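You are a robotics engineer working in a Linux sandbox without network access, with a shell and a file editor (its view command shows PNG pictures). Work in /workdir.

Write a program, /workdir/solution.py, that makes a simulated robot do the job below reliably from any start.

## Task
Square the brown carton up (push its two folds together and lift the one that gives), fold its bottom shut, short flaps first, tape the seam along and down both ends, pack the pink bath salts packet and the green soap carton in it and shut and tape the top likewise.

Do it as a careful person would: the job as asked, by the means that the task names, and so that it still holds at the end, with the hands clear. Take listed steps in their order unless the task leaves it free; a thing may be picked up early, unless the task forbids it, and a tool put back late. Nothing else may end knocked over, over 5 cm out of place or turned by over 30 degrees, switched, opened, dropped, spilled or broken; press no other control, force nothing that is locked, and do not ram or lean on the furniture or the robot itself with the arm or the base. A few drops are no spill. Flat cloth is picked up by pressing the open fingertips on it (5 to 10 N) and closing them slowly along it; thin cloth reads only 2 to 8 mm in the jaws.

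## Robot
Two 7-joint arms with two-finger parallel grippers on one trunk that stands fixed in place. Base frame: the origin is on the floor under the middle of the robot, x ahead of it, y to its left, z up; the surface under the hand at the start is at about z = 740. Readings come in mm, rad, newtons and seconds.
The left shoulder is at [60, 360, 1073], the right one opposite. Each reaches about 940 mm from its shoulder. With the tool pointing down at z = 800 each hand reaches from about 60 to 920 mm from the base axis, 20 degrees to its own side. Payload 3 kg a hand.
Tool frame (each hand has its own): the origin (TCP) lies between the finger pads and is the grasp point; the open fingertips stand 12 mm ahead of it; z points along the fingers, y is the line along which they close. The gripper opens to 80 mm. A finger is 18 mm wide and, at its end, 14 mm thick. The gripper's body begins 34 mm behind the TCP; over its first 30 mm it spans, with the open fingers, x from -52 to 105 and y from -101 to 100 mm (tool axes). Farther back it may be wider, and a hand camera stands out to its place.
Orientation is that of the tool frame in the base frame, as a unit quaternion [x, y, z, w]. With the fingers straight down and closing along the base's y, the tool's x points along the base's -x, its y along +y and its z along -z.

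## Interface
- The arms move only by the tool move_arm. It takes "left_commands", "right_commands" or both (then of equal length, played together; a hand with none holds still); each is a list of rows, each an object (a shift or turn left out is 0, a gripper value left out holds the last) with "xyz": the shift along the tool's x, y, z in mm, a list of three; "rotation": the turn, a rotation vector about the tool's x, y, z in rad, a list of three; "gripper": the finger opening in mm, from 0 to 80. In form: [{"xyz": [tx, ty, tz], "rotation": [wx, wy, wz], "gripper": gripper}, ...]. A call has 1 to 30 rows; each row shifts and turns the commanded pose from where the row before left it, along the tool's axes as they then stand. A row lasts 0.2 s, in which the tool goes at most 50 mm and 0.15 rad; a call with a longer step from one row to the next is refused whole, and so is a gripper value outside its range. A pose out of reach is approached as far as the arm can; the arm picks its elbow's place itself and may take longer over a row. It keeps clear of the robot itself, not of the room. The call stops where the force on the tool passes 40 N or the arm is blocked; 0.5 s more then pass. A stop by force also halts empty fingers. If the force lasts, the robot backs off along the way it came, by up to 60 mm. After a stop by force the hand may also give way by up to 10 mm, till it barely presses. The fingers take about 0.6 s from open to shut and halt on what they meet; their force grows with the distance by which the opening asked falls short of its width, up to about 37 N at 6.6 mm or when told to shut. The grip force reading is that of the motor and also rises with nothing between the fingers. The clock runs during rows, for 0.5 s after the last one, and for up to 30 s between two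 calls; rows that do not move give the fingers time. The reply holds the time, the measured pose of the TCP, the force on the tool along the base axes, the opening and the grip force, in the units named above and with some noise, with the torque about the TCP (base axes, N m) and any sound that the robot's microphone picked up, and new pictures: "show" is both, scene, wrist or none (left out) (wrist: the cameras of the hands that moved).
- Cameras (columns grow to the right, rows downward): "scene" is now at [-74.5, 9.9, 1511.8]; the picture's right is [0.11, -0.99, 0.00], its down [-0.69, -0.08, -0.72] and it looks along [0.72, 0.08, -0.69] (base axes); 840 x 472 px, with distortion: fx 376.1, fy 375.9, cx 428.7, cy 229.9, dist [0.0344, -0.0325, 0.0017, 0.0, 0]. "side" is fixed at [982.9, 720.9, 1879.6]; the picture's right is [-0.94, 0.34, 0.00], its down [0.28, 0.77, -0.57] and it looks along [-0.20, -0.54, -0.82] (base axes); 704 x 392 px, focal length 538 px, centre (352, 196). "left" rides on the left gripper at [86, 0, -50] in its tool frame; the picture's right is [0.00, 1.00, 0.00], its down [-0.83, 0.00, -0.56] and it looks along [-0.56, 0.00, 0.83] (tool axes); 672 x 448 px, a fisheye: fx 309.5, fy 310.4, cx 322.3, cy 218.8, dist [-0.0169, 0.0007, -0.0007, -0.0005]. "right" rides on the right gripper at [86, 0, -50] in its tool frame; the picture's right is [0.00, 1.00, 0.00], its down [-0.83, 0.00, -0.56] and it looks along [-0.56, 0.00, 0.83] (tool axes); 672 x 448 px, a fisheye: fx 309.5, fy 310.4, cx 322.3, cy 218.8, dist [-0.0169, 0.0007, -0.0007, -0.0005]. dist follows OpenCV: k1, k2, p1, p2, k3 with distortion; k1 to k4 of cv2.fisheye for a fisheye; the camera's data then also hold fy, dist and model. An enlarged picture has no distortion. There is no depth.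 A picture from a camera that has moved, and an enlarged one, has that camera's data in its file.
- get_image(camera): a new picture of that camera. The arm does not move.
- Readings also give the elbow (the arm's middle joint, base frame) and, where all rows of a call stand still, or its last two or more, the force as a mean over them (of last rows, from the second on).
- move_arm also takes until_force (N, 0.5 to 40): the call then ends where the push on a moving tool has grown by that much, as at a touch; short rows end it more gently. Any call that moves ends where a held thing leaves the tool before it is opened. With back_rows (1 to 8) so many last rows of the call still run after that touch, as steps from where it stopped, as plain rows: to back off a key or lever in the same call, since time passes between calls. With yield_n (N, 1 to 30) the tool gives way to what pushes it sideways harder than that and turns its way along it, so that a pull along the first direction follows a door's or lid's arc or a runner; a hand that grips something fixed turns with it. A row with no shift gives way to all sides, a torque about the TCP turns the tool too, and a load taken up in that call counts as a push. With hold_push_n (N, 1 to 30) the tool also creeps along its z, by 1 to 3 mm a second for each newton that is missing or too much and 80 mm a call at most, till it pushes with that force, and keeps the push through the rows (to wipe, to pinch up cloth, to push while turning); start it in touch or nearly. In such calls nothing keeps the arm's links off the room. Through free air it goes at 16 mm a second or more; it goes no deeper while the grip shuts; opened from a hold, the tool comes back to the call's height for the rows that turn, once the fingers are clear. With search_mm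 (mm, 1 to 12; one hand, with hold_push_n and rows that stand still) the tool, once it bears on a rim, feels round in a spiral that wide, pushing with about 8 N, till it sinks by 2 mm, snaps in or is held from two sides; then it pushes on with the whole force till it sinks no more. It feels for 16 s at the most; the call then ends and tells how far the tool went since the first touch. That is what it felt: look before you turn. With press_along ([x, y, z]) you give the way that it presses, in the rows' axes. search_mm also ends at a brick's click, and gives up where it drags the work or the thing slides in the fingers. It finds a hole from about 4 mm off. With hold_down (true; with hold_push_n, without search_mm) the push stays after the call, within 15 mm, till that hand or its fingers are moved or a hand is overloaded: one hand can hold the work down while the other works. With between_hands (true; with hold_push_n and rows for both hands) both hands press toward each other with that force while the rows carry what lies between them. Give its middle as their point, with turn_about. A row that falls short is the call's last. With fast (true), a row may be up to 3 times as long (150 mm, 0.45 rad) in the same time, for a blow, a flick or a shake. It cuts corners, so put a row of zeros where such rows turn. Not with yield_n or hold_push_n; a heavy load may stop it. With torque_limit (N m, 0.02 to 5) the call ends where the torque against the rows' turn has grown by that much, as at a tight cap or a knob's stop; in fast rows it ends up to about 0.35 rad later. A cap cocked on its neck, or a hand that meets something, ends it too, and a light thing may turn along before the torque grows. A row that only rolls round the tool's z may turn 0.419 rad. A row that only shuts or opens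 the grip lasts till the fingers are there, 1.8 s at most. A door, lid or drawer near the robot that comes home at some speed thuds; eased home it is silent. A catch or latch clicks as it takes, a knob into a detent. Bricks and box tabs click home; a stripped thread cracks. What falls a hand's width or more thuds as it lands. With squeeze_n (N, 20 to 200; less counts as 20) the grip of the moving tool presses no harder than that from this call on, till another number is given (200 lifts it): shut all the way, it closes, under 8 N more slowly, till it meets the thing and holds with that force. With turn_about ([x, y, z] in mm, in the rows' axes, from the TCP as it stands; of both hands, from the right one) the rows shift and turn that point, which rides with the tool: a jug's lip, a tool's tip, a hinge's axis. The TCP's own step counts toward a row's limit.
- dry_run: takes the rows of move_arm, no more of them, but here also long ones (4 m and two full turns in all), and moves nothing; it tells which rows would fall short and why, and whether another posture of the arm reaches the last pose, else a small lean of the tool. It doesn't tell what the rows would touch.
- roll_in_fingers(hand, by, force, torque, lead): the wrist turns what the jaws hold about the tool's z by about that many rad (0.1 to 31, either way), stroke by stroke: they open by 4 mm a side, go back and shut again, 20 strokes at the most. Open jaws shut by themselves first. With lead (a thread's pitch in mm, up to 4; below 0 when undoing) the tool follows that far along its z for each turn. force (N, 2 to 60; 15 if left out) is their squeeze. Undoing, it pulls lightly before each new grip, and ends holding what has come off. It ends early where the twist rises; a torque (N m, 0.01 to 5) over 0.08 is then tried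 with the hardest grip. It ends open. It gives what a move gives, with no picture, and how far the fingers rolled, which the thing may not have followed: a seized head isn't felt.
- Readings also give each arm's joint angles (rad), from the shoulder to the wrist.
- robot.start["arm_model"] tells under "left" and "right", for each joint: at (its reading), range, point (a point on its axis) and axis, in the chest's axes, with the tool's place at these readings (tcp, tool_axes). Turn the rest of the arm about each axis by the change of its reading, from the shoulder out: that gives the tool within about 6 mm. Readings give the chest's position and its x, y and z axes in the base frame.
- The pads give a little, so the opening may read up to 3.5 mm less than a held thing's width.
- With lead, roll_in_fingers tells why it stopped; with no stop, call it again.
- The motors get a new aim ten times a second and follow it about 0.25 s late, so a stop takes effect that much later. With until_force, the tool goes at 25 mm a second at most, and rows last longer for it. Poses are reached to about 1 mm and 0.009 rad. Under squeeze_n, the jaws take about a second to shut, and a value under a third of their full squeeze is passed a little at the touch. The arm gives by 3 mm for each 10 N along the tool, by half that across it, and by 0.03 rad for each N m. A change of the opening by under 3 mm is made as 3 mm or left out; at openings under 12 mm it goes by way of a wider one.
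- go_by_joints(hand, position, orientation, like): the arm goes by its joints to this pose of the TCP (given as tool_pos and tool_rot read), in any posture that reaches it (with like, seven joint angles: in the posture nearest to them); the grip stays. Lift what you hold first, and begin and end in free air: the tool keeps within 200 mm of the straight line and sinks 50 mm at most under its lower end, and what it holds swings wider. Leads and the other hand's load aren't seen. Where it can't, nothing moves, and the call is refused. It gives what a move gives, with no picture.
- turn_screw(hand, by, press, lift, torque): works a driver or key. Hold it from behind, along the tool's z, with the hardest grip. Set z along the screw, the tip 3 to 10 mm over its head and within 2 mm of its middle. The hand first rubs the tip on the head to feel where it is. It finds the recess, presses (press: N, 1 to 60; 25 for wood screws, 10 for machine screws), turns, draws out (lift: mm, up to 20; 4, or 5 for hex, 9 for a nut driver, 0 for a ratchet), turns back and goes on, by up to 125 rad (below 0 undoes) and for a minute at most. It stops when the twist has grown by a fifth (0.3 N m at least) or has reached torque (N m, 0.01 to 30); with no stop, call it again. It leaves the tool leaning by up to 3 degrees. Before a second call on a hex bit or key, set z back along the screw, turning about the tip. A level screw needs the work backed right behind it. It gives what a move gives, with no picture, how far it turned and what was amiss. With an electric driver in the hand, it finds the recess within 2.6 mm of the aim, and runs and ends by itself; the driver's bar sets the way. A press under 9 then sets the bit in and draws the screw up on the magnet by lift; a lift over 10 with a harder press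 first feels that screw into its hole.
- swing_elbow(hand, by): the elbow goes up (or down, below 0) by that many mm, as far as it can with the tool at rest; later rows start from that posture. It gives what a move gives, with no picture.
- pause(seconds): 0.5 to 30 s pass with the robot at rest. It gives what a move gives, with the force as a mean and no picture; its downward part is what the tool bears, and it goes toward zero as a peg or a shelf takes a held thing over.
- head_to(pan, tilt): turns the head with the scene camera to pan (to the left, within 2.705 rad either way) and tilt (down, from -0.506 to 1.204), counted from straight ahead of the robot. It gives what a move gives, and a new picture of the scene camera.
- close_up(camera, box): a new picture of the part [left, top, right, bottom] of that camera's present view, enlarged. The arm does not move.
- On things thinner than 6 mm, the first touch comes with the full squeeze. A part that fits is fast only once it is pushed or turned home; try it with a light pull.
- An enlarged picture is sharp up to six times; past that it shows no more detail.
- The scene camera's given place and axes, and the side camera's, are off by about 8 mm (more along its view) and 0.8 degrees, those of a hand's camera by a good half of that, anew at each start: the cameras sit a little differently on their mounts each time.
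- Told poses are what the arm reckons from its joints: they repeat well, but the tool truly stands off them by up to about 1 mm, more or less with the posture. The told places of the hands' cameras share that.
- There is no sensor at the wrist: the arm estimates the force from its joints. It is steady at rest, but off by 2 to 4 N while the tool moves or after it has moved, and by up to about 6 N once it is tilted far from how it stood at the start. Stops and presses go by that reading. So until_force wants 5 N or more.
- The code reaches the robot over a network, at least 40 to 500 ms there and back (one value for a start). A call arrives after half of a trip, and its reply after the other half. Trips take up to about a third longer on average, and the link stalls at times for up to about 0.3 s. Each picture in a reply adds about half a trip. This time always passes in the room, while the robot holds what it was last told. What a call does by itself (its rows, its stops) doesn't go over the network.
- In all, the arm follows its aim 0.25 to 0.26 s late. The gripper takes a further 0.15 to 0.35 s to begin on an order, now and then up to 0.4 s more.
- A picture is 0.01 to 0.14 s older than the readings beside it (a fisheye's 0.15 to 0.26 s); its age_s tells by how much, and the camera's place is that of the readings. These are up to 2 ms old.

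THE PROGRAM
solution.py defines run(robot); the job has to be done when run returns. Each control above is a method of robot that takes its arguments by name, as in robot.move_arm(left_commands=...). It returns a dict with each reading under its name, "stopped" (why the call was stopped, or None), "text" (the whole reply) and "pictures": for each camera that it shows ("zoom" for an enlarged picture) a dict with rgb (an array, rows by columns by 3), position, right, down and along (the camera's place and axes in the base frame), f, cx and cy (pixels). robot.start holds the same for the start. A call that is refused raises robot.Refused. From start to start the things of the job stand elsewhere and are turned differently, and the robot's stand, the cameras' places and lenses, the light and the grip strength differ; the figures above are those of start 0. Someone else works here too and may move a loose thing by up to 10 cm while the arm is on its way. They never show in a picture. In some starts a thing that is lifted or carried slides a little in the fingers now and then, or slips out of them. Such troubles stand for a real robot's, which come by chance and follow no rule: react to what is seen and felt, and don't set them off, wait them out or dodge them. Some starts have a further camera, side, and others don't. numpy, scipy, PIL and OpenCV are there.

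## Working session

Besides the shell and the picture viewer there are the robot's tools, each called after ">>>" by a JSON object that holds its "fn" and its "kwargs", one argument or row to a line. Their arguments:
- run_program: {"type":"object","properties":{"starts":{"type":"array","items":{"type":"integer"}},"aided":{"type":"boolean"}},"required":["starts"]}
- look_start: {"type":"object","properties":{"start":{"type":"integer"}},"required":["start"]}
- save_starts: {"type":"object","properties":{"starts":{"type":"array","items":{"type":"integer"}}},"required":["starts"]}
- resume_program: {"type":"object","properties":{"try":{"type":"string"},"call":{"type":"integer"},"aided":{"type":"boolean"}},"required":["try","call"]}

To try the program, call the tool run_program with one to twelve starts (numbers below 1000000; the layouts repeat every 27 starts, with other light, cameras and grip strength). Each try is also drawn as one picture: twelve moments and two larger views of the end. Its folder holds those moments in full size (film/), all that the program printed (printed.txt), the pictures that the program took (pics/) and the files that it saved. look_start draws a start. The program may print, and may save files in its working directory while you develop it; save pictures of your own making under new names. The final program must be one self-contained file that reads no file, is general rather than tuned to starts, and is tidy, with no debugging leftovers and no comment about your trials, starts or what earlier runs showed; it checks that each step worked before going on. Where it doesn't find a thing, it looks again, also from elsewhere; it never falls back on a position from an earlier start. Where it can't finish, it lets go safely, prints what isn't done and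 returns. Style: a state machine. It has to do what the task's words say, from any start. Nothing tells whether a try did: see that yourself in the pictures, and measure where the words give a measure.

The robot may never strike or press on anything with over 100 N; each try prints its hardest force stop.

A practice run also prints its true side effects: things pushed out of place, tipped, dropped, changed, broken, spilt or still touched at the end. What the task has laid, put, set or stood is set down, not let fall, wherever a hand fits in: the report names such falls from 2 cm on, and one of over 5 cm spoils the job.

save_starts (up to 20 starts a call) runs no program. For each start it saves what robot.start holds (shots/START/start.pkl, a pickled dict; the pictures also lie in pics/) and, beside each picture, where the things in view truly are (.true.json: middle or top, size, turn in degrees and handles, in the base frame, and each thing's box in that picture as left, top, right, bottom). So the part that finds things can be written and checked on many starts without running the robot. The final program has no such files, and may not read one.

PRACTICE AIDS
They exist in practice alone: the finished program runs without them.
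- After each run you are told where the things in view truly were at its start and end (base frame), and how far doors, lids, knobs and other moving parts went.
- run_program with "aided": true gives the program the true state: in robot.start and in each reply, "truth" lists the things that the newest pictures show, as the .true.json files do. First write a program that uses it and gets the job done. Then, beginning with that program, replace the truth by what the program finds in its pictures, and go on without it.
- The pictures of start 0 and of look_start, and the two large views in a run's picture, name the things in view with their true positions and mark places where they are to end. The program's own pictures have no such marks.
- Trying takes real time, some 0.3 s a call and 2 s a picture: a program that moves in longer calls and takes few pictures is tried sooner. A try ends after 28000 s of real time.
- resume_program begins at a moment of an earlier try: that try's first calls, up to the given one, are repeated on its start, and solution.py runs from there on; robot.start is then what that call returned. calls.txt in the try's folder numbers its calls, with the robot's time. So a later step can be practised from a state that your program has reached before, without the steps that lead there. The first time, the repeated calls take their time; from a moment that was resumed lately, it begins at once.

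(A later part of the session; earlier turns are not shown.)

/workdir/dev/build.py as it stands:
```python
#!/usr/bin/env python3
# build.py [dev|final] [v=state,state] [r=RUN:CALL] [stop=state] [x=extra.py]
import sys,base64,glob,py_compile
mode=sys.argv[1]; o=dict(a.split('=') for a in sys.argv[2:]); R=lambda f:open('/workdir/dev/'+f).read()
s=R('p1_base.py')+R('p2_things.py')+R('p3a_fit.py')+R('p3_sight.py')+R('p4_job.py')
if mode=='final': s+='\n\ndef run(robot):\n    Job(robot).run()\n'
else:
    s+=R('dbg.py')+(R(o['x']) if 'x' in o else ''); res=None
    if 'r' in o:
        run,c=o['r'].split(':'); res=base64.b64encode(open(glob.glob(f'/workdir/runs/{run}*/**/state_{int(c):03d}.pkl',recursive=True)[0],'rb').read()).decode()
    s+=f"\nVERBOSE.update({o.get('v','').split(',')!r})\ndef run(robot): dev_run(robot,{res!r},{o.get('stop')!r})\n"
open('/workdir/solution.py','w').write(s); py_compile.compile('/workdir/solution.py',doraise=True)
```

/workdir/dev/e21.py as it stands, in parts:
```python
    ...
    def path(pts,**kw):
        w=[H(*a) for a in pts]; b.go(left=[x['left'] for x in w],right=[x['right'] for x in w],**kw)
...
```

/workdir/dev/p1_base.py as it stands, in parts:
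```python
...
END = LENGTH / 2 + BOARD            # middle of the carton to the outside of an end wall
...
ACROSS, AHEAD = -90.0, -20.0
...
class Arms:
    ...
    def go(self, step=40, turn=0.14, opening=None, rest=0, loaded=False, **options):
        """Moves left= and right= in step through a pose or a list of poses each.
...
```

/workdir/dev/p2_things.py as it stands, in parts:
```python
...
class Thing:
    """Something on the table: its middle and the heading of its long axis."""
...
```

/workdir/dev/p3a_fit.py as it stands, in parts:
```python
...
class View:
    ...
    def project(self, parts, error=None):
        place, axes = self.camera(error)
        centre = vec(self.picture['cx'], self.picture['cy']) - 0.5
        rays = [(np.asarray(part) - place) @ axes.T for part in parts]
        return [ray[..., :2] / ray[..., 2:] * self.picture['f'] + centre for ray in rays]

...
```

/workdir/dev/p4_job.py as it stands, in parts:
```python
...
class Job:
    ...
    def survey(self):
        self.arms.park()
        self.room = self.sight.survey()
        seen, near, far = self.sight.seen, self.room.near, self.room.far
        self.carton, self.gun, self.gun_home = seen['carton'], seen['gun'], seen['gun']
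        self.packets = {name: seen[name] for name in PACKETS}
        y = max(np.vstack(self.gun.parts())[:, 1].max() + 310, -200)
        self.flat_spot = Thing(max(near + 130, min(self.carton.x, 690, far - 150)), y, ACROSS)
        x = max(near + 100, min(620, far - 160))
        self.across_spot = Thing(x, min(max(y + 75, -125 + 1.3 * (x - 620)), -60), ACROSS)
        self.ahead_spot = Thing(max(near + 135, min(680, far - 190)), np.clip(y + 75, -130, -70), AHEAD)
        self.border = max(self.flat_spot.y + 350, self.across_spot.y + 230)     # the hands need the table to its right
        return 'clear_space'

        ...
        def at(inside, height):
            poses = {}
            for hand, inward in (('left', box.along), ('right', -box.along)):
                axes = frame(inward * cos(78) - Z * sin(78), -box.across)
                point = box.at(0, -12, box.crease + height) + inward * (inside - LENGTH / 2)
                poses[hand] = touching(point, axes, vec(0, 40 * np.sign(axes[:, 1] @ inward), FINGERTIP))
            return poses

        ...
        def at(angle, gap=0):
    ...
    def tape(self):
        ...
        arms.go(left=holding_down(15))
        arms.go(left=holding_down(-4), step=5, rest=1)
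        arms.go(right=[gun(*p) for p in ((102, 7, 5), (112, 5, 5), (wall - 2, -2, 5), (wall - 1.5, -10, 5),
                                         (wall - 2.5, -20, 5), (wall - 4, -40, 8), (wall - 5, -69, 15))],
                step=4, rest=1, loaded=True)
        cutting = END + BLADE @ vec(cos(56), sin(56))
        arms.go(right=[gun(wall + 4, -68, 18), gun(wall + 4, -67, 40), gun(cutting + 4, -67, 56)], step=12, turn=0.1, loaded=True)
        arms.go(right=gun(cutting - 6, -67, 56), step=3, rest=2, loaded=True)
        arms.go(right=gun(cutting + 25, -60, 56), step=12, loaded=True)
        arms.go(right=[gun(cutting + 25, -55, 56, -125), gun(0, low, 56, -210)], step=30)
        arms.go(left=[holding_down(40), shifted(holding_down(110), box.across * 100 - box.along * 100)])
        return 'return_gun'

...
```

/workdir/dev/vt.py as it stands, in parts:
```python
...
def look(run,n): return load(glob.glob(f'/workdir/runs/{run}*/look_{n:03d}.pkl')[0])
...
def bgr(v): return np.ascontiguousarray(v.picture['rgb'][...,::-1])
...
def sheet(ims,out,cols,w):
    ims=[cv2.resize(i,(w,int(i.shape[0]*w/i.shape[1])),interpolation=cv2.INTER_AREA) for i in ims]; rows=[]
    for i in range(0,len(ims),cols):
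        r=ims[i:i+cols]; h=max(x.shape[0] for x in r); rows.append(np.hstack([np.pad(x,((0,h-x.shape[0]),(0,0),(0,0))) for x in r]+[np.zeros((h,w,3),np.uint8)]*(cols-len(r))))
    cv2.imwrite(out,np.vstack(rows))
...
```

```bash
cd /workdir/dev; cat > ed.py <<'EOF'
def sub(f,a,b,n=1):
    f='/workdir/dev/'+f; s=open(f).read(); assert s.count(a)==n,(f,a,s.count(a)); open(f,'w').write(s.replace(a,b))
def between(f,a,b,new):
    f='/workdir/dev/'+f; s=open(f).read(); i=s.index(a); j=s.index(b,i); open(f,'w').write(s[:i]+new+s[j:])
EOF
python3 - <<'EOF'
from ed import *
sub('p4_job.py','''        arms.go(right=gun(cutting + 25, -60, 56), step=12, loaded=True)
        arms.go(right=[gun(cutting + 25, -55, 56, -125), gun(0, low, 56, -210)], step=30)
''','''        arms.go(right=gun(cutting + 20, -55, 56), step=12, loaded=True)
        arms.go(right=[gun(cutting + 20, -30, 75, -60), gun(cutting + 15, -30, 80, -130), gun(0, low, 70, -210)], step=30)
''')
sub('p4_job.py','''        self.ahead_spot = Thing(max(near + 135, min(680, far - 190)), np.clip(y + 75, -130, -70), AHEAD)
''','''        x = max(near + 135, min(680, far - 190))
        self.ahead_spot = Thing(x, np.clip(max(y + 75, -130 - 1.2 * (x - 640)), -130, -70), AHEAD)
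''')
EOF
./build.py dev
```

```text
(no output)
```

>>> {"fn": "run_program", "kwargs": {
  "starts": [0,4,5],
  "aided": true
}}

```text
start 0: the program ran to its end; ended at 259 s after 186 calls; force stops 0; side effects: none; picture: runs/047_start0/film.png
truly, at the start (base frame, mm): brown carton middle [662.0, -4.0, 742.0], turned -84.0 degrees; pink bath salts packet middle [844.0, 250.0, 761.0], turned -119.0 degrees; brown carton inside top [617.0, -9.0, 818.0], turned -84.0 degrees; green soap carton middle [839.0, 110.0, 756.0], turned 48.0 degrees; brown carton back bottom flap middle [588.0, -162.0, 751.0], turned to 0.0 degrees (shut 90.0, open 0.0); brown carton back wall middle [677.0, -153.0, 751.0], turned to 178.0 degrees (shut 90.0, open 0.0); brown carton back top flap middle [765.0, -145.0, 751.0], turned to 0.0 degrees (shut 90.0, open 0.0); brown carton front bottom flap middle [573.0, -13.0, 742.0], turned to 0.0 degrees (shut 90.0, open 0.0); brown carton left bottom flap middle [574.0, 17.0, 748.0], turned to 0.0 degrees (shut 90.0, open 0.0); brown carton left wall middle [659.0, 26.0, 748.0], turned to 2.0 degrees (shut 90.0, open 0.0); brown carton front top flap middle [750.0, 4.0, 742.0], turned to 0.0 degrees (shut 90.0, open 0.0); brown carton left top flap middle [743.0, 34.0, 748.0], turned to 0.0 degrees (shut 90.0, open 0.0)
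truly, at the end (base frame, mm): brown carton middle [676.0, -140.0, 866.0], turned -20.0 degrees; pink bath salts packet middle [786.0, 263.0, 761.0], turned -179.0 degrees; brown carton inside top [702.0, -68.0, 911.0], turned -20.0 degrees; green soap carton middle [640.0, 261.0, 756.0], turned 0.0 degrees
truly, parts that move: brown carton back bottom flap turns from 90 (shut) to 0 (open) degrees: 0 at the start, 0 to 84.9 on the way, 42.4 at the end; brown carton back wall turns from 90 (shut) to 0 (open) degrees: 178 at the start, 45 to 178 on the way, 90.7 at the end; brown carton back top flap turns from 90 (shut) to 0 (open) degrees: 0 at the start, 0 to 0.8 on the way, 0.8 at the end; brown carton front bottom flap turns from 90 (shut) to 0 (open) degrees: 0 at the start, 0 to 85 on the way, 42.4 at the end; brown carton left bottom flap turns from 90 (shut) to 0 (open) degrees: 0 at the start, 0 to 153.5 on the way, 86.9 at the end; brown carton left wall turns from 90 (shut) to 0 (open) degrees: 2 at the start, 2 to 135.1 on the way, 89.3 at the end; brown carton front top flap turns from 90 (shut) to 0 (open) degrees: 0 at the start, 0 to 0.9 on the way, 0.4 at the end; brown carton left top flap turns from 90 (shut) to 0 (open) degrees: 0 at the start, 0 to 0 on the way, 0 at the end
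take_gun: the right hand cannot reach its aim
take_gun: the right hand cannot reach its aim
take_gun: the right hand cannot reach its aim
take_gun: the right hand cannot reach its aim
take_gun: the right hand cannot reach its aim
take_gun: the right hand cannot reach its aim
take_gun: the right hand cannot reach its aim
take_gun: the right hand cannot reach its aim
Not done: shutting and taping the bottom, packing the pink packet, packing the green packet, shutting and taping the top.

start 4: the program crashed; ended at 675 s after 346 calls; force stops 0; side effects: packed salts on the floor; picture: runs/047_start4/film.png
truly, at the start (base frame, mm): pink bath salts packet middle [612.0, 196.0, 761.0], turned -114.0 degrees; brown carton inside top [710.0, -25.0, 818.0], turned -90.0 degrees; green soap carton middle [752.0, 138.0, 756.0], turned -98.0 degrees; brown carton back bottom flap middle [666.0, -175.0, 751.0], turned to 0.0 degrees (shut 90.0, open 0.0); brown carton right bottom flap middle [670.0, -205.0, 744.0], turned to -0.0 degrees (shut 90.0, open 0.0); brown carton back wall middle [755.0, -175.0, 751.0], turned to 178.0 degrees (shut 90.0, open 0.0); brown carton back top flap middle [844.0, -175.0, 751.0], turned to 0.0 degrees (shut 90.0, open 0.0); brown carton front bottom flap middle [666.0, -25.0, 742.0], turned to 0.0 degrees (shut 90.0, open 0.0); brown carton left bottom flap middle [670.0, 5.0, 748.0], turned to 0.0 degrees (shut 90.0, open 0.0); brown carton left wall middle [755.0, 5.0, 748.0], turned to 2.0 degrees (shut 90.0, open 0.0); red tape gun middle [794.0, -436.0, 769.0], turned 10.0 degrees; brown carton front top flap middle [844.0, -25.0, 742.0], turned to 0.0 degrees (shut 90.0, open 0.0); brown carton left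 top flap middle [840.0, 5.0, 748.0], turned to 0.0 degrees (shut 90.0, open 0.0)
truly, at the end (base frame, mm): brown carton middle [488.0, -68.0, 54.0], turned 9.0 degrees; pink bath salts packet middle [555.0, 41.0, 34.0], turned -80.0 degrees; brown carton inside top [476.0, 8.0, 98.0], turned 9.0 degrees; green soap carton middle [418.0, 0.0, 24.0], turned -89.0 degrees
truly, parts that move: brown carton back bottom flap turns from 90 (shut) to 0 (open) degrees: 0 at the start, 0 to 90.3 on the way, 90 at the end; brown carton right bottom flap turns from 90 (shut) to 0 (open) degrees: -0 at the start, -0 to 157.9 on the way, 89.7 at the end; brown carton back wall turns from 90 (shut) to 0 (open) degrees: 178 at the start, 45 to 178 on the way, 90.7 at the end; brown carton back top flap turns from 90 (shut) to 0 (open) degrees: 0 at the start, -53.3 to 90.3 on the way, 89.9 at the end; brown carton front bottom flap turns from 90 (shut) to 0 (open) degrees: 0 at the start, -1.5 to 90.3 on the way, 90 at the end; brown carton left bottom flap turns from 90 (shut) to 0 (open) degrees: 0 at the start, 0 to 153.3 on the way, 89.7 at the end; brown carton left wall turns from 90 (shut) to 0 (open) degrees: 2 at the start, 2 to 135.1 on the way, 89.3 at the end; brown carton front top flap turns from 90 (shut) to 0 (open) degrees: 0 at the start, -53.6 to 90.3 on the way, 89.9 at the end
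tape: 213 mm along the seam, 62 and 64 mm down the ends
check_tape: the carton does not lie as it should
Traceback (most recent call last):
  File "solution.py", line 1577, in run
    def run(robot): dev_run(robot,None,None)
                    ~~~~~~~^^^^^^^^^^^^^^^^^
  File "solution.py", line 1574, in dev_run
    job.run(state); print('END #%d t%.0f'%(N[0],job.arms.readings['time']),file=LOG,flush=True)
    ~~~~~~~^^^^^^^
  File "solution.py", line 889, in run
    state = getattr(self, state)()
  File "solution.py", line 1568, in w
    try: return fn()
                ~~^^
  File "solution.py", line 1411, in recover
    box = self.look()
  File "solution.py", line 902, in look
    self.carton = self.sight.find('carton', replace(self.carton, **expected))
                  ~~~~~~~~~~~~~~~^^^^^^^^^^^^^^^^^^^^^^^^^^^^^^^^^^^^^^^^^^^^
  File "solution.py", line 1535, in w
    r=fn(s,*a,**k); return r
  File "solution.py", line 732, in find
    for view, guess in self.leads(name, thing, known):
                       ~~~~~~~~~~^^^^^^^^^^^^^^^^^^^^
  File "solution.py", line 764, in leads
    yield view, spotted(view)
                ~~~~~~~^^^^^^
  File "solution.py", line 752, in spotted
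    return search(plain(view), view.ink(name), [replace(lie, yaw=thing.yaw + t) for lie in lies for t in turns], 800)
  File "solution.py", line 615, in search
    scores = cv2.filter2D(votes, -1, mask.astype(np.float32), borderType=cv2.BORDER_CONSTANT)
cv2.error: OpenCV(4.12.0) /io/opencv/modules/core/src/alloc.cpp:73: error: (-4:Insufficient memory) Failed to allocate 5374771200 bytes in function 'OutOfMemoryError'

start 5: the program ran to its end; ended at 888 s after 434 calls; force stops 1, the hardest at 47 N; side effects: none; picture: runs/047_start5/film.png
truly, at the start (base frame, mm): brown carton middle [706.0, -223.0, 742.0], turned -108.0 degrees; pink bath salts packet middle [749.0, -30.0, 761.0], turned -90.0 degrees; brown carton inside top [664.0, -209.0, 818.0], turned -108.0 degrees; green soap carton middle [677.0, 101.0, 756.0], turned 141.0 degrees; brown carton back bottom flap middle [575.0, -338.0, 751.0], turned to 0.0 degrees (shut 90.0, open 0.0); brown carton right bottom flap middle [569.0, -367.0, 744.0], turned to -0.0 degrees (shut 90.0, open 0.0); brown carton back wall middle [659.0, -365.0, 751.0], turned to 178.0 degrees (shut 90.0, open 0.0); brown carton front bottom flap middle [622.0, -195.0, 742.0], turned to 0.0 degrees (shut 90.0, open 0.0); brown carton left bottom flap middle [635.0, -168.0, 748.0], turned to 0.0 degrees (shut 90.0, open 0.0); brown carton left wall middle [715.0, -194.0, 748.0], turned to 2.0 degrees (shut 90.0, open 0.0); brown carton back top flap middle [744.0, -393.0, 751.0], turned to 0.0 degrees (shut 90.0, open 0.0); brown carton front top flap middle [790.0, -250.0, 742.0], turned to 0.0 degrees (shut 90.0, open 0.0); brown carton left top flap middle [796.0, -220.0, 748.0], turned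 to 0.0 degrees (shut 90.0, open 0.0)
truly, at the end (base frame, mm): brown carton middle [553.0, -170.0, 866.0], turned -14.0 degrees; pink bath salts packet middle [591.0, 190.0, 761.0], turned 0.0 degrees; brown carton inside top [572.0, -95.0, 911.0], turned -14.0 degrees; green soap carton middle [736.0, 190.0, 756.0], turned 179.0 degrees
truly, parts that move: brown carton back bottom flap turns from 90 (shut) to 0 (open) degrees: 0 at the start, 0 to 90.3 on the way, 90.2 at the end; brown carton right bottom flap turns from 90 (shut) to 0 (open) degrees: -0 at the start, -0 to 158.5 on the way, 89.9 at the end; brown carton back wall turns from 90 (shut) to 0 (open) degrees: 178 at the start, 45 to 178 on the way, 91.2 at the end; brown carton front bottom flap turns from 90 (shut) to 0 (open) degrees: 0 at the start, -1.9 to 90.3 on the way, 90.3 at the end; brown carton left bottom flap turns from 90 (shut) to 0 (open) degrees: 0 at the start, 0 to 154 on the way, 89.9 at the end; brown carton left wall turns from 90 (shut) to 0 (open) degrees: 2 at the start, 2 to 135.1 on the way, 88.8 at the end; brown carton back top flap turns from 90 (shut) to 0 (open) degrees: 0 at the start, -0.9 to 1 on the way, -0.7 at the end; brown carton front top flap turns from 90 (shut) to 0 (open) degrees: 0 at the start, -0.3 to 1.8 on the way, 1.7 at the end
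tape: 213 mm along the seam, 22 and 62 mm down the ends
tape: 213 mm along the seam, 22 and 62 mm down the ends
tape: 213 mm along the seam, 22 and 62 mm down the ends
tape: the arm was stopped: stopped in row 15 (right hand): the force on the tool passed its limit at 47 N (the readings are from after the stop); the commanded pose is now the measured one
tape: 213 mm along the seam, 20 and 70 mm down the ends
tape: the gun is not seen in the hand as it should be
tape: 213 mm along the seam, 20 and 70 mm down the ends
tape: the gun is not seen in the hand as it should be
tape: 213 mm along the seam, 20 and 70 mm down the ends
tape: the gun is not seen in the hand as it should be
tape: 213 mm along the seam, 20 and 70 mm down the ends
tape: the gun is not seen in the hand as it should be
tape: 213 mm along the seam, 20 and 70 mm down the ends
Not done: shutting and taping the bottom, packing the pink packet, packing the green packet, shutting and taping the top.
```

```bash
cd /workdir/runs; cat 047_start4/log.txt | cut -c1-170; echo; tail -22 047_start0/log.txt | cut -c1-150 | head -8; echo; cut -c1-170 047_start5/log.txt | sed -n 1,200p | grep -n -A32 "^fold_long"
```

```text
survey #0 t0
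   rejoint right
   calibrate [ 1.7  9.   1.2 -0.   0.3  0.3] q0.94
   #14 find carton 755,-100 y-90.0 flat c90 L0,0 S0,0 q0.95 views3 | d -0.4,-0.3,-0.0
   #17 find gun 795,-436 y10.1 q0.78 views2 
   #20 find pink 612,195 y65.6 105,52,42 q1.00 views2 | d -0.5,-0.7,-0.4
   #23 find green 751,138 y83.3 90,54,32 q1.00 views2 | d -0.7,-0.5,1.3
   #23 survey Room(near=np.float64(564.0), far=np.float64(1043.0), left=np.float64(581.0))
clear_space #23 t19
   #25 find pink 612,195 y65.6 105,52,42 q1.00  | d -0.4,-0.8,-0.4
   rejoint left
clear_space #38 t47
   #40 find pink 640,335 y0.7 105,52,42 q1.00  | d -0.2,-0.1,0.7
   #42 find green 751,138 y83.3 90,54,32 q1.00  | d -0.7,-0.4,1.3
   rejoint left
clear_space #55 t73
   #57 find pink 640,335 y0.7 105,52,42 q1.00  | d -0.1,-0.2,0.7
   #59 find green 783,334 y-0.8 90,54,32 q0.82  | d -0.8,-0.8,0.2
place_flat #59 t73
   #61 find carton 755,-100 y-90.0 flat c90 L0,0 S0,0 q0.96  | d -0.3,-0.3,-0.0
place_flat #67 t89
   #69 find carton 697,-57 y-90.7 flat c90 L0,0 S0,0 q0.96  | d -0.1,-0.1,0.3
square #69 t89
   #78 L702,64,922 F0,24,6 o50 R699,-109,898 F-1,-26,-2 o50 
   rejoint left
   rejoint right
   #85 find carton 696,-20 y-90.6 lying c84 L0,0 S0,0 q1.00  | d -0.1,-8.1,0.4 c90 L0,0 S0,0
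stand_up #85 t132
fold_short #93 t155
   #95 find carton 665,-59 y-89.6 down c89 L0,1 S-0,1 q1.00  | d 0.7,-1.3,0.4 c90 L-99,-99 S-99,-99
   #104 find carton 667,-59 y-89.7 down c89 L-1,2 S85,85 q0.98  | d 2.1,-1.6,0.3 c90 L-99,-99 S-99,-99
fold_long #104 t176
   #106 find carton 667,-58 y-89.8 down c89 L-2,2 S85,85 q0.98  | d 2.4,-1.5,0.2 c90 L-99,-99 S-99,-99
   #115 find carton 702,-71 y-20.2 down c87 L-2,1 S85,85 q0.88  | d 4.4,-1.2,-0.2 c90 L-99,-99 S-99,-99
   #123 find carton 703,-68 y-19.9 down c89 L44,42 S85,85 q0.96  | d 1.4,-1.2,0.1 c90 L-99,-99 S-99,-99
take_gun #123 t219
   #125 find gun 795,-436 y10.1 q0.78  
tape #130 t233
   #132 in_hand gun [2.5 0.  0.3] -0.1 q0.71
   #134 find carton 703,-68 y-19.9 down c89 L43,42 S85,85 q0.96  | d 0.4,-0.8,0.1 c89 L42,43 S87,87
   #145 glimpse carton 703,-68 y-19.9 down c89 L90,90 S90,90 q0.86  | d 0.5,0.0,0.1 c89 L90,90 S90,-99
return_gun #156 t295
check_tape #162 t310
   #164 find carton 709,-71 y-19.4 down c89 L90,87 S90,90 q0.90  | d 0.5,-0.1,0.6 c90 L-99,-99 S-99,-99
   #170 tape (62.0, 213.0, 64.0)
   #172 find gun 799,-435 y9.8 q0.77  
turn_over #172 t325
   rejoint right
open_long #182 t354
   #184 find carton 698,-72 y-19.1 up c91 L1,1 S0,4 q0.92  | d 3.1,-0.2,-0.1 c90 L-99,-99 S-99,-99
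   #191 find carton 694,-71 y-19.1 up c90 L-24,-24 S0,1 q0.91  | d -1.1,-0.7,-0.1 c90 L-99,-99 S-99,-99
open_short #191 t372
   #193 find carton 694,-71 y-19.1 up c90 L-24,-25 S0,1 q0.91  | d -1.3,-0.6,-0.1 c90 L-99,-99 S-99,-99
   rejoint right
   #203 find carton 664,-60 y-89.9 up c91 L-22,-23 S0,0 q1.00  | d 0.4,-0.0,0.1 c90 L-99,-99 S-99,-99
   #210 find carton 665,-61 y-90.3 up c91 L-22,-23 S-9,-9 q1.00  | d 0.1,-0.7,-0.3 c90 L-99,-99 S-99,-99
pack #210 t418
   #212 find carton 665,-61 y-90.3 up c91 L-22,-23 S-9,-9 q1.00  | d 0.1,-0.7,-0.3 c90 L-99,-99 S-99,-99
   #214 find pink 640,335 y0.7 105,52,42 q1.00  | d -0.2,-0.2,0.7
   #220 in_hand pink [-0.8  0.   1. ] -0.5 q1.00
   #222 find carton 665,-61 y-90.3 up c91 L-22,-23 S-9,-9 q1.00  | d 0.1,-1.7,-0.3 c89 L-24,-25 S-9,-99
   #230 lies_inside True
pack #230 t450
   #232 find carton 665,-61 y-90.4 up c91 L-22,-23 S-9,-9 q1.00  | d 0.6,0.8,0.6 c90 L-99,-99 S-99,-99
   #234 find green 783,334 y-0.9 90,54,32 q0.79  | d -0.6,-0.8,0.1
   #240 in_hand green [-0.5  0.   0.3] -0.3 q0.96
   #242 find carton 665,-61 y-90.4 up c91 L-22,-23 S-9,-9 q1.00  | d 0.5,-0.1,0.6 c89 L-99,-25 S-9,-99
   rejoint left
   #251 lies_inside True
pack #251 t485
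fold_short #251 t485
   #253 find carton 665,-61 y-90.4 up c91 L-22,-23 S-9,-9 q1.00  | d 0.5,0.8,0.6 c90 L-99,-99 S-99,-99
   #262 find carton 665,-61 y-90.5 up c91 L-24,-23 S85,85 q0.92  | d 0.7,0.5,0.5 c90 L-99,-99 S-99,-99
fold_long #262 t507
   #264 find carton 665,-61 y-90.5 up c91 L-24,-23 S85,85 q0.92  | d 0.7,0.5,0.5 c90 L-99,-99 S-99,-99
   rejoint right
   #274 find carton 695,-70 y-20.2 up c88 L-23,-25 S85,85 q0.85  | d -3.1,0.2,-0.2 c90 L-99,-99 S-99,-99
   #282 find carton 696,-71 y-19.9 up c90 L42,42 S85,85 q0.87  | d -2.8,-0.6,0.1 c90 L-99,-99 S-99,-99
take_gun #282 t558
   #284 find gun 799,-435 y9.8 q0.79  
tape #289 t570
   #291 in_hand gun [2.8 0.  0.2] -0.4 q0.69
   #293 find carton 696,-71 y-19.8 up c90 L42,42 S85,85 q0.86  | d -2.1,-0.9,0.2 c89 L43,42 S87,87
   #304 glimpse carton 696,-71 y-19.8 up c90 L90,90 S90,90 q0.30  | d 88.6,-35.5,1.2 c89 L90,90 S90,90
return_gun #315 t634
check_tape #321 t648
   #331 find carton -5,-137 y-0.6 down c91 L90,74 S0,18 q0.50 views7 | d -481.1,-144.7,-9.6 c90 L-99,-99 S-99,-99
TROUBLE the carton does not lie as it should #331 ['check_tape:1297', 'check:907']
recover #331 t655
   find FAILED ('carton',) q0.53

recover #164 t231
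   #166 find carton 704,-69 y-19.1 down c89 L39,44 S85,85 q0.93  | d 1.3,-1.1,0.9 c90 L-99,-99 S-99,-99
check_tape #166 t231
   #168 find carton 704,-69 y-19.1 down c89 L39,44 S85,85 q0.93  | d 1.3,-1.1,0.9 c90 L-99,-99 S-99,-99
   #170 find gun 881,-519 y31.1 q0.76  
take_gun #170 t231
   #172 find gun 881,-519 y31.1 q0.76  
TROUBLE the right hand cannot reach its aim #172 ['take_gun:1217', 'swing:257']

31:fold_long #103 t185
32-   #105 find carton 624,-126 y-89.2 down c89 L-2,2 S85,85 q0.95  | d 2.3,-0.9,-0.2 c90 L-99,-99 S-99,-99
33-   #114 find carton 684,-126 y-19.8 down c87 L-2,1 S85,85 q0.89  | d 5.0,-1.5,0.2 c90 L-99,-99 S-99,-99
34-   #122 find carton 687,-126 y-19.2 down c88 L44,45 S85,85 q0.93  | d 3.4,-1.2,0.8 c90 L-99,-99 S-99,-99
35-take_gun #122 t228
36-   #124 find gun 783,-601 y-8.1 q0.75  
37-tape #129 t241
38-   #131 in_hand gun [4.8 0.  0. ] 0.0 q0.57
39-   #133 find carton 687,-126 y-19.2 down c88 L44,45 S85,85 q0.94  | d 1.9,-0.6,0.8 c89 L43,44 S88,88
40-   #144 glimpse carton 686,-126 y-19.4 down c88 L90,90 S90,90 q0.86  | d 1.5,-0.3,0.6 c89 L90,90 S90,-99
41-return_gun #155 t307
42-check_tape #161 t323
43-   #163 find carton 705,-131 y-18.6 down c88 L85,88 S90,90 q0.90  | d 3.7,-0.8,0.4 c90 L-99,-99 S-99,-99
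44-   #169 tape (22.0, 213.0, 62.0)
45-   #171 find gun 791,-600 y-8.1 q0.75  
46-take_gun #171 t339
47-   #173 find gun 791,-600 y-8.1 q0.76  
48-tape #178 t353
49-   #180 in_hand gun [ 3.5  0.  -4.1] -0.4 q0.59
50-   #182 find carton 705,-131 y-18.6 down c88 L85,86 S90,90 q0.90  | d 2.1,-0.2,0.4 c89 L90,90 S90,-99
51-   #193 glimpse carton 705,-132 y-18.6 down c88 L90,90 S90,90 q0.81  | d 1.2,-0.0,0.4 c89 L90,90 S90,-99
52-   #199 R439,-36,933 F-18,-3,15 o29 
53-return_gun #204 t421
54-check_tape #210 t437
55-   #212 find carton 721,-136 y-17.4 down c88 L90,90 S90,90 q0.93  | d 2.6,-0.6,0.6 c90 L-99,-99 S-99,-99
56-   rejoint right
57-   #219 tape (22.0, 213.0, 62.0)
58-   #221 find gun 790,-600 y-8.0 q0.76  
59-take_gun #221 t455
60-   #223 find gun 790,-600 y-8.0 q0.76  
61-tape #228 t468
62-   #230 in_hand gun [3.7 0.  0.2] 0.0 q0.56
63-   #232 find carton 721,-136 y-17.4 down c88 L90,90 S90,90 q0.93  | d 1.0,-0.0,0.6 c89 L90,90 S90,-99
```

View /workdir/runs/047_start4/film.png

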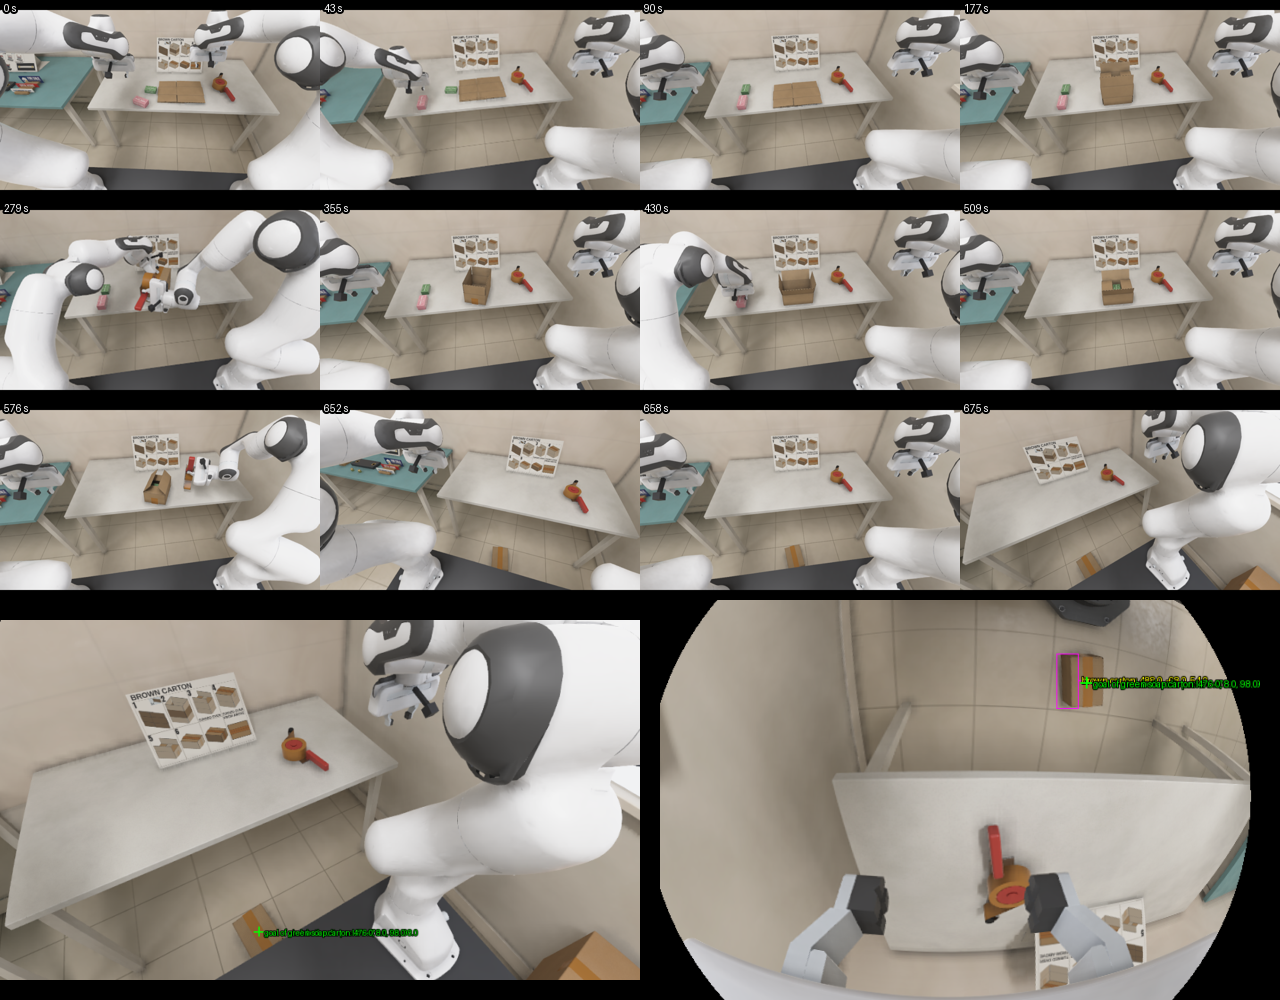

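```bash
cd /workdir/dev; head -8 ../runs/047_start0/log.txt; ./build.py dev v=tape r=047_start4:289 stop=return_gun
```

```text
survey #0 t0
   rejoint right
   calibrate [-3.9 -2.7  5.4 -0.7 -0.   0.6] q0.91
   #14 find carton 668,-79 y-84.3 flat c90 L0,0 S0,0 q0.96 views3 | d -1.8,-0.6,-0.3
   #17 find gun 881,-519 y31.1 q0.75 views2 
   #20 find pink 843,249 y60.3 105,52,42 q1.00 views2 | d -0.8,-0.5,-0.7
   #23 find green 839,110 y46.7 90,54,32 q0.97 views2 | d -0.2,-0.1,-1.3
   #23 survey Room(near=np.float64(564.0), far=np.float64(995.0), left=np.float64(530.0))
```

>>> {"fn": "resume_program", "kwargs": {
  "try": "047_start4",
  "call": 289,
  "aided": true
}}

```text
start 4: the program ran to its end; ended at 638 s after 49 calls; force stops 0; side effects: tape gun is still touched; picture: runs/048_start4/film.png
truly, at the start (base frame, mm): pink bath salts packet middle [612.0, 196.0, 761.0], turned -114.0 degrees; brown carton inside top [710.0, -25.0, 818.0], turned -90.0 degrees; green soap carton middle [752.0, 138.0, 756.0], turned -98.0 degrees; brown carton back bottom flap middle [666.0, -175.0, 751.0], turned to 0.0 degrees (shut 90.0, open 0.0); brown carton right bottom flap middle [670.0, -205.0, 744.0], turned to -0.0 degrees (shut 90.0, open 0.0); brown carton back wall middle [755.0, -175.0, 751.0], turned to 178.0 degrees (shut 90.0, open 0.0); brown carton back top flap middle [844.0, -175.0, 751.0], turned to 0.0 degrees (shut 90.0, open 0.0); brown carton front bottom flap middle [666.0, -25.0, 742.0], turned to 0.0 degrees (shut 90.0, open 0.0); brown carton left bottom flap middle [670.0, 5.0, 748.0], turned to 0.0 degrees (shut 90.0, open 0.0); brown carton left wall middle [755.0, 5.0, 748.0], turned to 2.0 degrees (shut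 90.0, open 0.0); red tape gun middle [794.0, -436.0, 769.0], turned 10.0 degrees; brown carton front top flap middle [844.0, -25.0, 742.0], turned to 0.0 degrees (shut 90.0, open 0.0); brown carton left top flap middle [840.0, 5.0, 748.0], turned to 0.0 degrees (shut 90.0, open 0.0)
truly, at the end (base frame, mm): brown carton middle [678.0, -146.0, 792.0], turned 159.0 degrees; pink bath salts packet middle [709.0, -62.0, 764.0], turned -111.0 degrees; brown carton inside top [705.0, -74.0, 748.0], turned 159.0 degrees; green soap carton middle [709.0, -60.0, 801.0], turned -110.0 degrees; red tape gun middle [626.0, -270.0, 949.0], turned -22.0 degrees; brown carton back top flap middle [717.0, -37.0, 843.0], turned to 90.3 degrees (shut 90.0, open 0.0); brown carton right top flap middle [640.0, -49.0, 839.0], turned to 90.0 degrees (shut 90.0, open 0.0); brown carton back wall middle [731.0, -1.0, 792.0], turned to 90.7 degrees (shut 90.0, open 0.0); brown carton front top flap middle [691.0, -110.0, 843.0], turned to 90.3 degrees (shut 90.0, open 0.0); brown carton right wall middle [604.0, -36.0, 792.0], turned to 89.3 degrees (shut 90.0, open 0.0); brown carton left top flap middle [768.0, -98.0, 839.0], turned to 90.0 degrees (shut 90.0, open 0.0); brown carton back bottom flap middle [717.0, -37.0, 742.0], turned to 90.0 degrees (shut 90.0, open 0.0); brown carton right bottom flap middle [640.0, -49.0, 745.0], turned to 89.7 degrees (shut 90.0, open 0.0); brown carton left wall middle [804.0, -111.0, 792.0], turned to 89.3 degrees (shut 90.0, open 0.0); brown carton front bottom flap middle [691.0, -110.0, 742.0], turned to 90.0 degrees (shut 90.0, open 0.0); brown carton left bottom flap middle [768.0, -98.0, 745.0], turned to 89.7 degrees (shut 90.0, open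 0.0)
truly, parts that move: brown carton back bottom flap turns from 90 (shut) to 0 (open) degrees: 0 at the start, 0 to 90.3 on the way, 90 at the end; brown carton right bottom flap turns from 90 (shut) to 0 (open) degrees: -0 at the start, -0 to 157.9 on the way, 89.7 at the end; brown carton back wall turns from 90 (shut) to 0 (open) degrees: 178 at the start, 45 to 178 on the way, 90.7 at the end; brown carton back top flap turns from 90 (shut) to 0 (open) degrees: 0 at the start, -53.3 to 90.3 on the way, 90.3 at the end; brown carton front bottom flap turns from 90 (shut) to 0 (open) degrees: 0 at the start, -1.5 to 90.3 on the way, 90 at the end; brown carton left bottom flap turns from 90 (shut) to 0 (open) degrees: 0 at the start, 0 to 153.3 on the way, 89.7 at the end; brown carton left wall turns from 90 (shut) to 0 (open) degrees: 2 at the start, 2 to 135.1 on the way, 89.3 at the end; brown carton front top flap turns from 90 (shut) to 0 (open) degrees: 0 at the start, -53.6 to 90.3 on the way, 90.3 at the end
The carton is packed, and taped at the bottom and the top.
```

```bash
cd /workdir/runs; cat 048*/log.txt | cut -c1-150
```

```text
tape #291 t571
   #292 R644,-274,981 F-2,3,-6 o22 
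           box 671,-144,792 160.0  roller 50,-210,-45 Fr -3,2,-5
   #294 in_hand gun [2.5 0.  0.9] -0.1 q0.69
   #296 find carton 695,-72 y-19.9 up c90 L43,42 S85,85 q0.86  | d -1.4,-0.6,0.1 c89 L43,43 S87,87
   #297 L675,-64,988 F-1,-1,2 o56 
           box 671,-144,792 160.0  roller 51,-209,-42 Fr -5,3,-7
   #299 L675,-64,912 F-1,-1,1 o56 
           box 671,-144,792 160.0  roller 51,-209,-42 Fr -3,2,-6
   #301 L674,-66,858 F-2,-0,13 o55 
           box 671,-144,792 160.0  roller 51,-209,-42 Fr -3,2,-6
   #303 R860,-130,962 F-2,3,-6 o22 
           box 671,-144,792 160.0  roller 141,-0,-61 Fr -3,2,-6
   #305 R832,-122,962 F5,1,-5 o22 
           box 671,-144,792 160.0  roller 118,-2,-62 Fr 4,3,-5
   #307 R832,-121,1010 F2,1,-8 o22 
           box 671,-144,792 160.0  roller 116,-2,-14 Fr 2,2,-8
   #309 R790,-104,1037 F-0,4,5 o22 
           box 671,-144,792 160.0  roller 65,1,15 Fr -1,4,5
   #311 L704,137,971 F-0,-2,1 o56 
           box 671,-144,792 160.0  roller 64,1,14 Fr -2,3,7
   #313 R748,-89,1037 F-2,3,6 o22 
           box 671,-144,792 160.0  roller 20,1,14 Fr -2,2,6
   #316 glimpse carton 699,-72 y-20.0 up c90 L90,90 S90,90 q0.77  | d 2.2,-0.6,-0.0 c89 L90,90 S90,90
   #317 R576,-25,1007 F-2,3,-2 o22 
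           box 671,-144,792 160.0  roller -36,1,8 Fr -3,2,-2
   #319 R456,20,902 F-3,2,-3 o22 
           box 671,-144,792 160.0  roller -84,1,8 Fr -4,1,-3
   #321 L743,-80,913 F0,-2,2 o40 
           box 671,-144,792 160.0  roller -84,1,8 Fr -4,2,-2
   #323 L744,-77,871 F-2,-0,2 o40 
           box 671,-144,792 160.0  roller -84,1,8 Fr -3,3,-2
   #325 L744,-78,859 F-4,1,9 o40 
           box 671,-144,792 160.0  roller -84,1,8 Fr -3,3,-2
   #327 R438,26,855 F-2,3,-6 o23 
           box 679,-146,792 160.0  roller -116,1,-69 Fr -3,2,-6
   #329 R513,-2,945 F-2,3,-6 o22 
           box 678,-146,792 160.0  roller -127,1,-67 Fr -3,2,-6
   #331 R519,-2,946 F-12,6,1 o22 
           box 679,-146,792 159.0  roller -124,3,-66 Fr -13,2,1
   #333 R498,4,957 F-2,3,-5 o22 
           box 679,-146,792 159.0  roller -142,1,-55 Fr -2,2,-5
   #335 R600,-258,979 F-2,5,-6 o22 
           box 678,-146,792 159.0  roller -1,-210,-45 Fr -4,4,-6
   #337 L682,50,963 F-0,-2,2 o40 
           box 678,-146,792 159.0  roller -2,-209,-46 Fr -3,3,-6
END #338 t638
```

```bash
cd /workdir/dev; cat > /tmp/t.py <<'EOF'
import sys; sys.path.insert(0,'/workdir/dev')
from vt import *
ims=[]
for run,n in(('047_start4',170),('047_start5',169)):
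    d=look(run,n); box=d['args'][0]
    for v,e in zip(d['views'][-2:],(-END,END)):
        im=bgr(v)
        for h in range(0,101,20):
            for s in(-32,32):
                p=v.project([box.at(e,s,box.lid-h)])[0]; cv2.circle(im,tuple(int(x) for x in p),2,(255,255,0),-1)
        ims.append(im)
sheet(ims,'/tmp/a.png',2,700)
EOF
python3 /tmp/t.py
```

```text
(no output)
```

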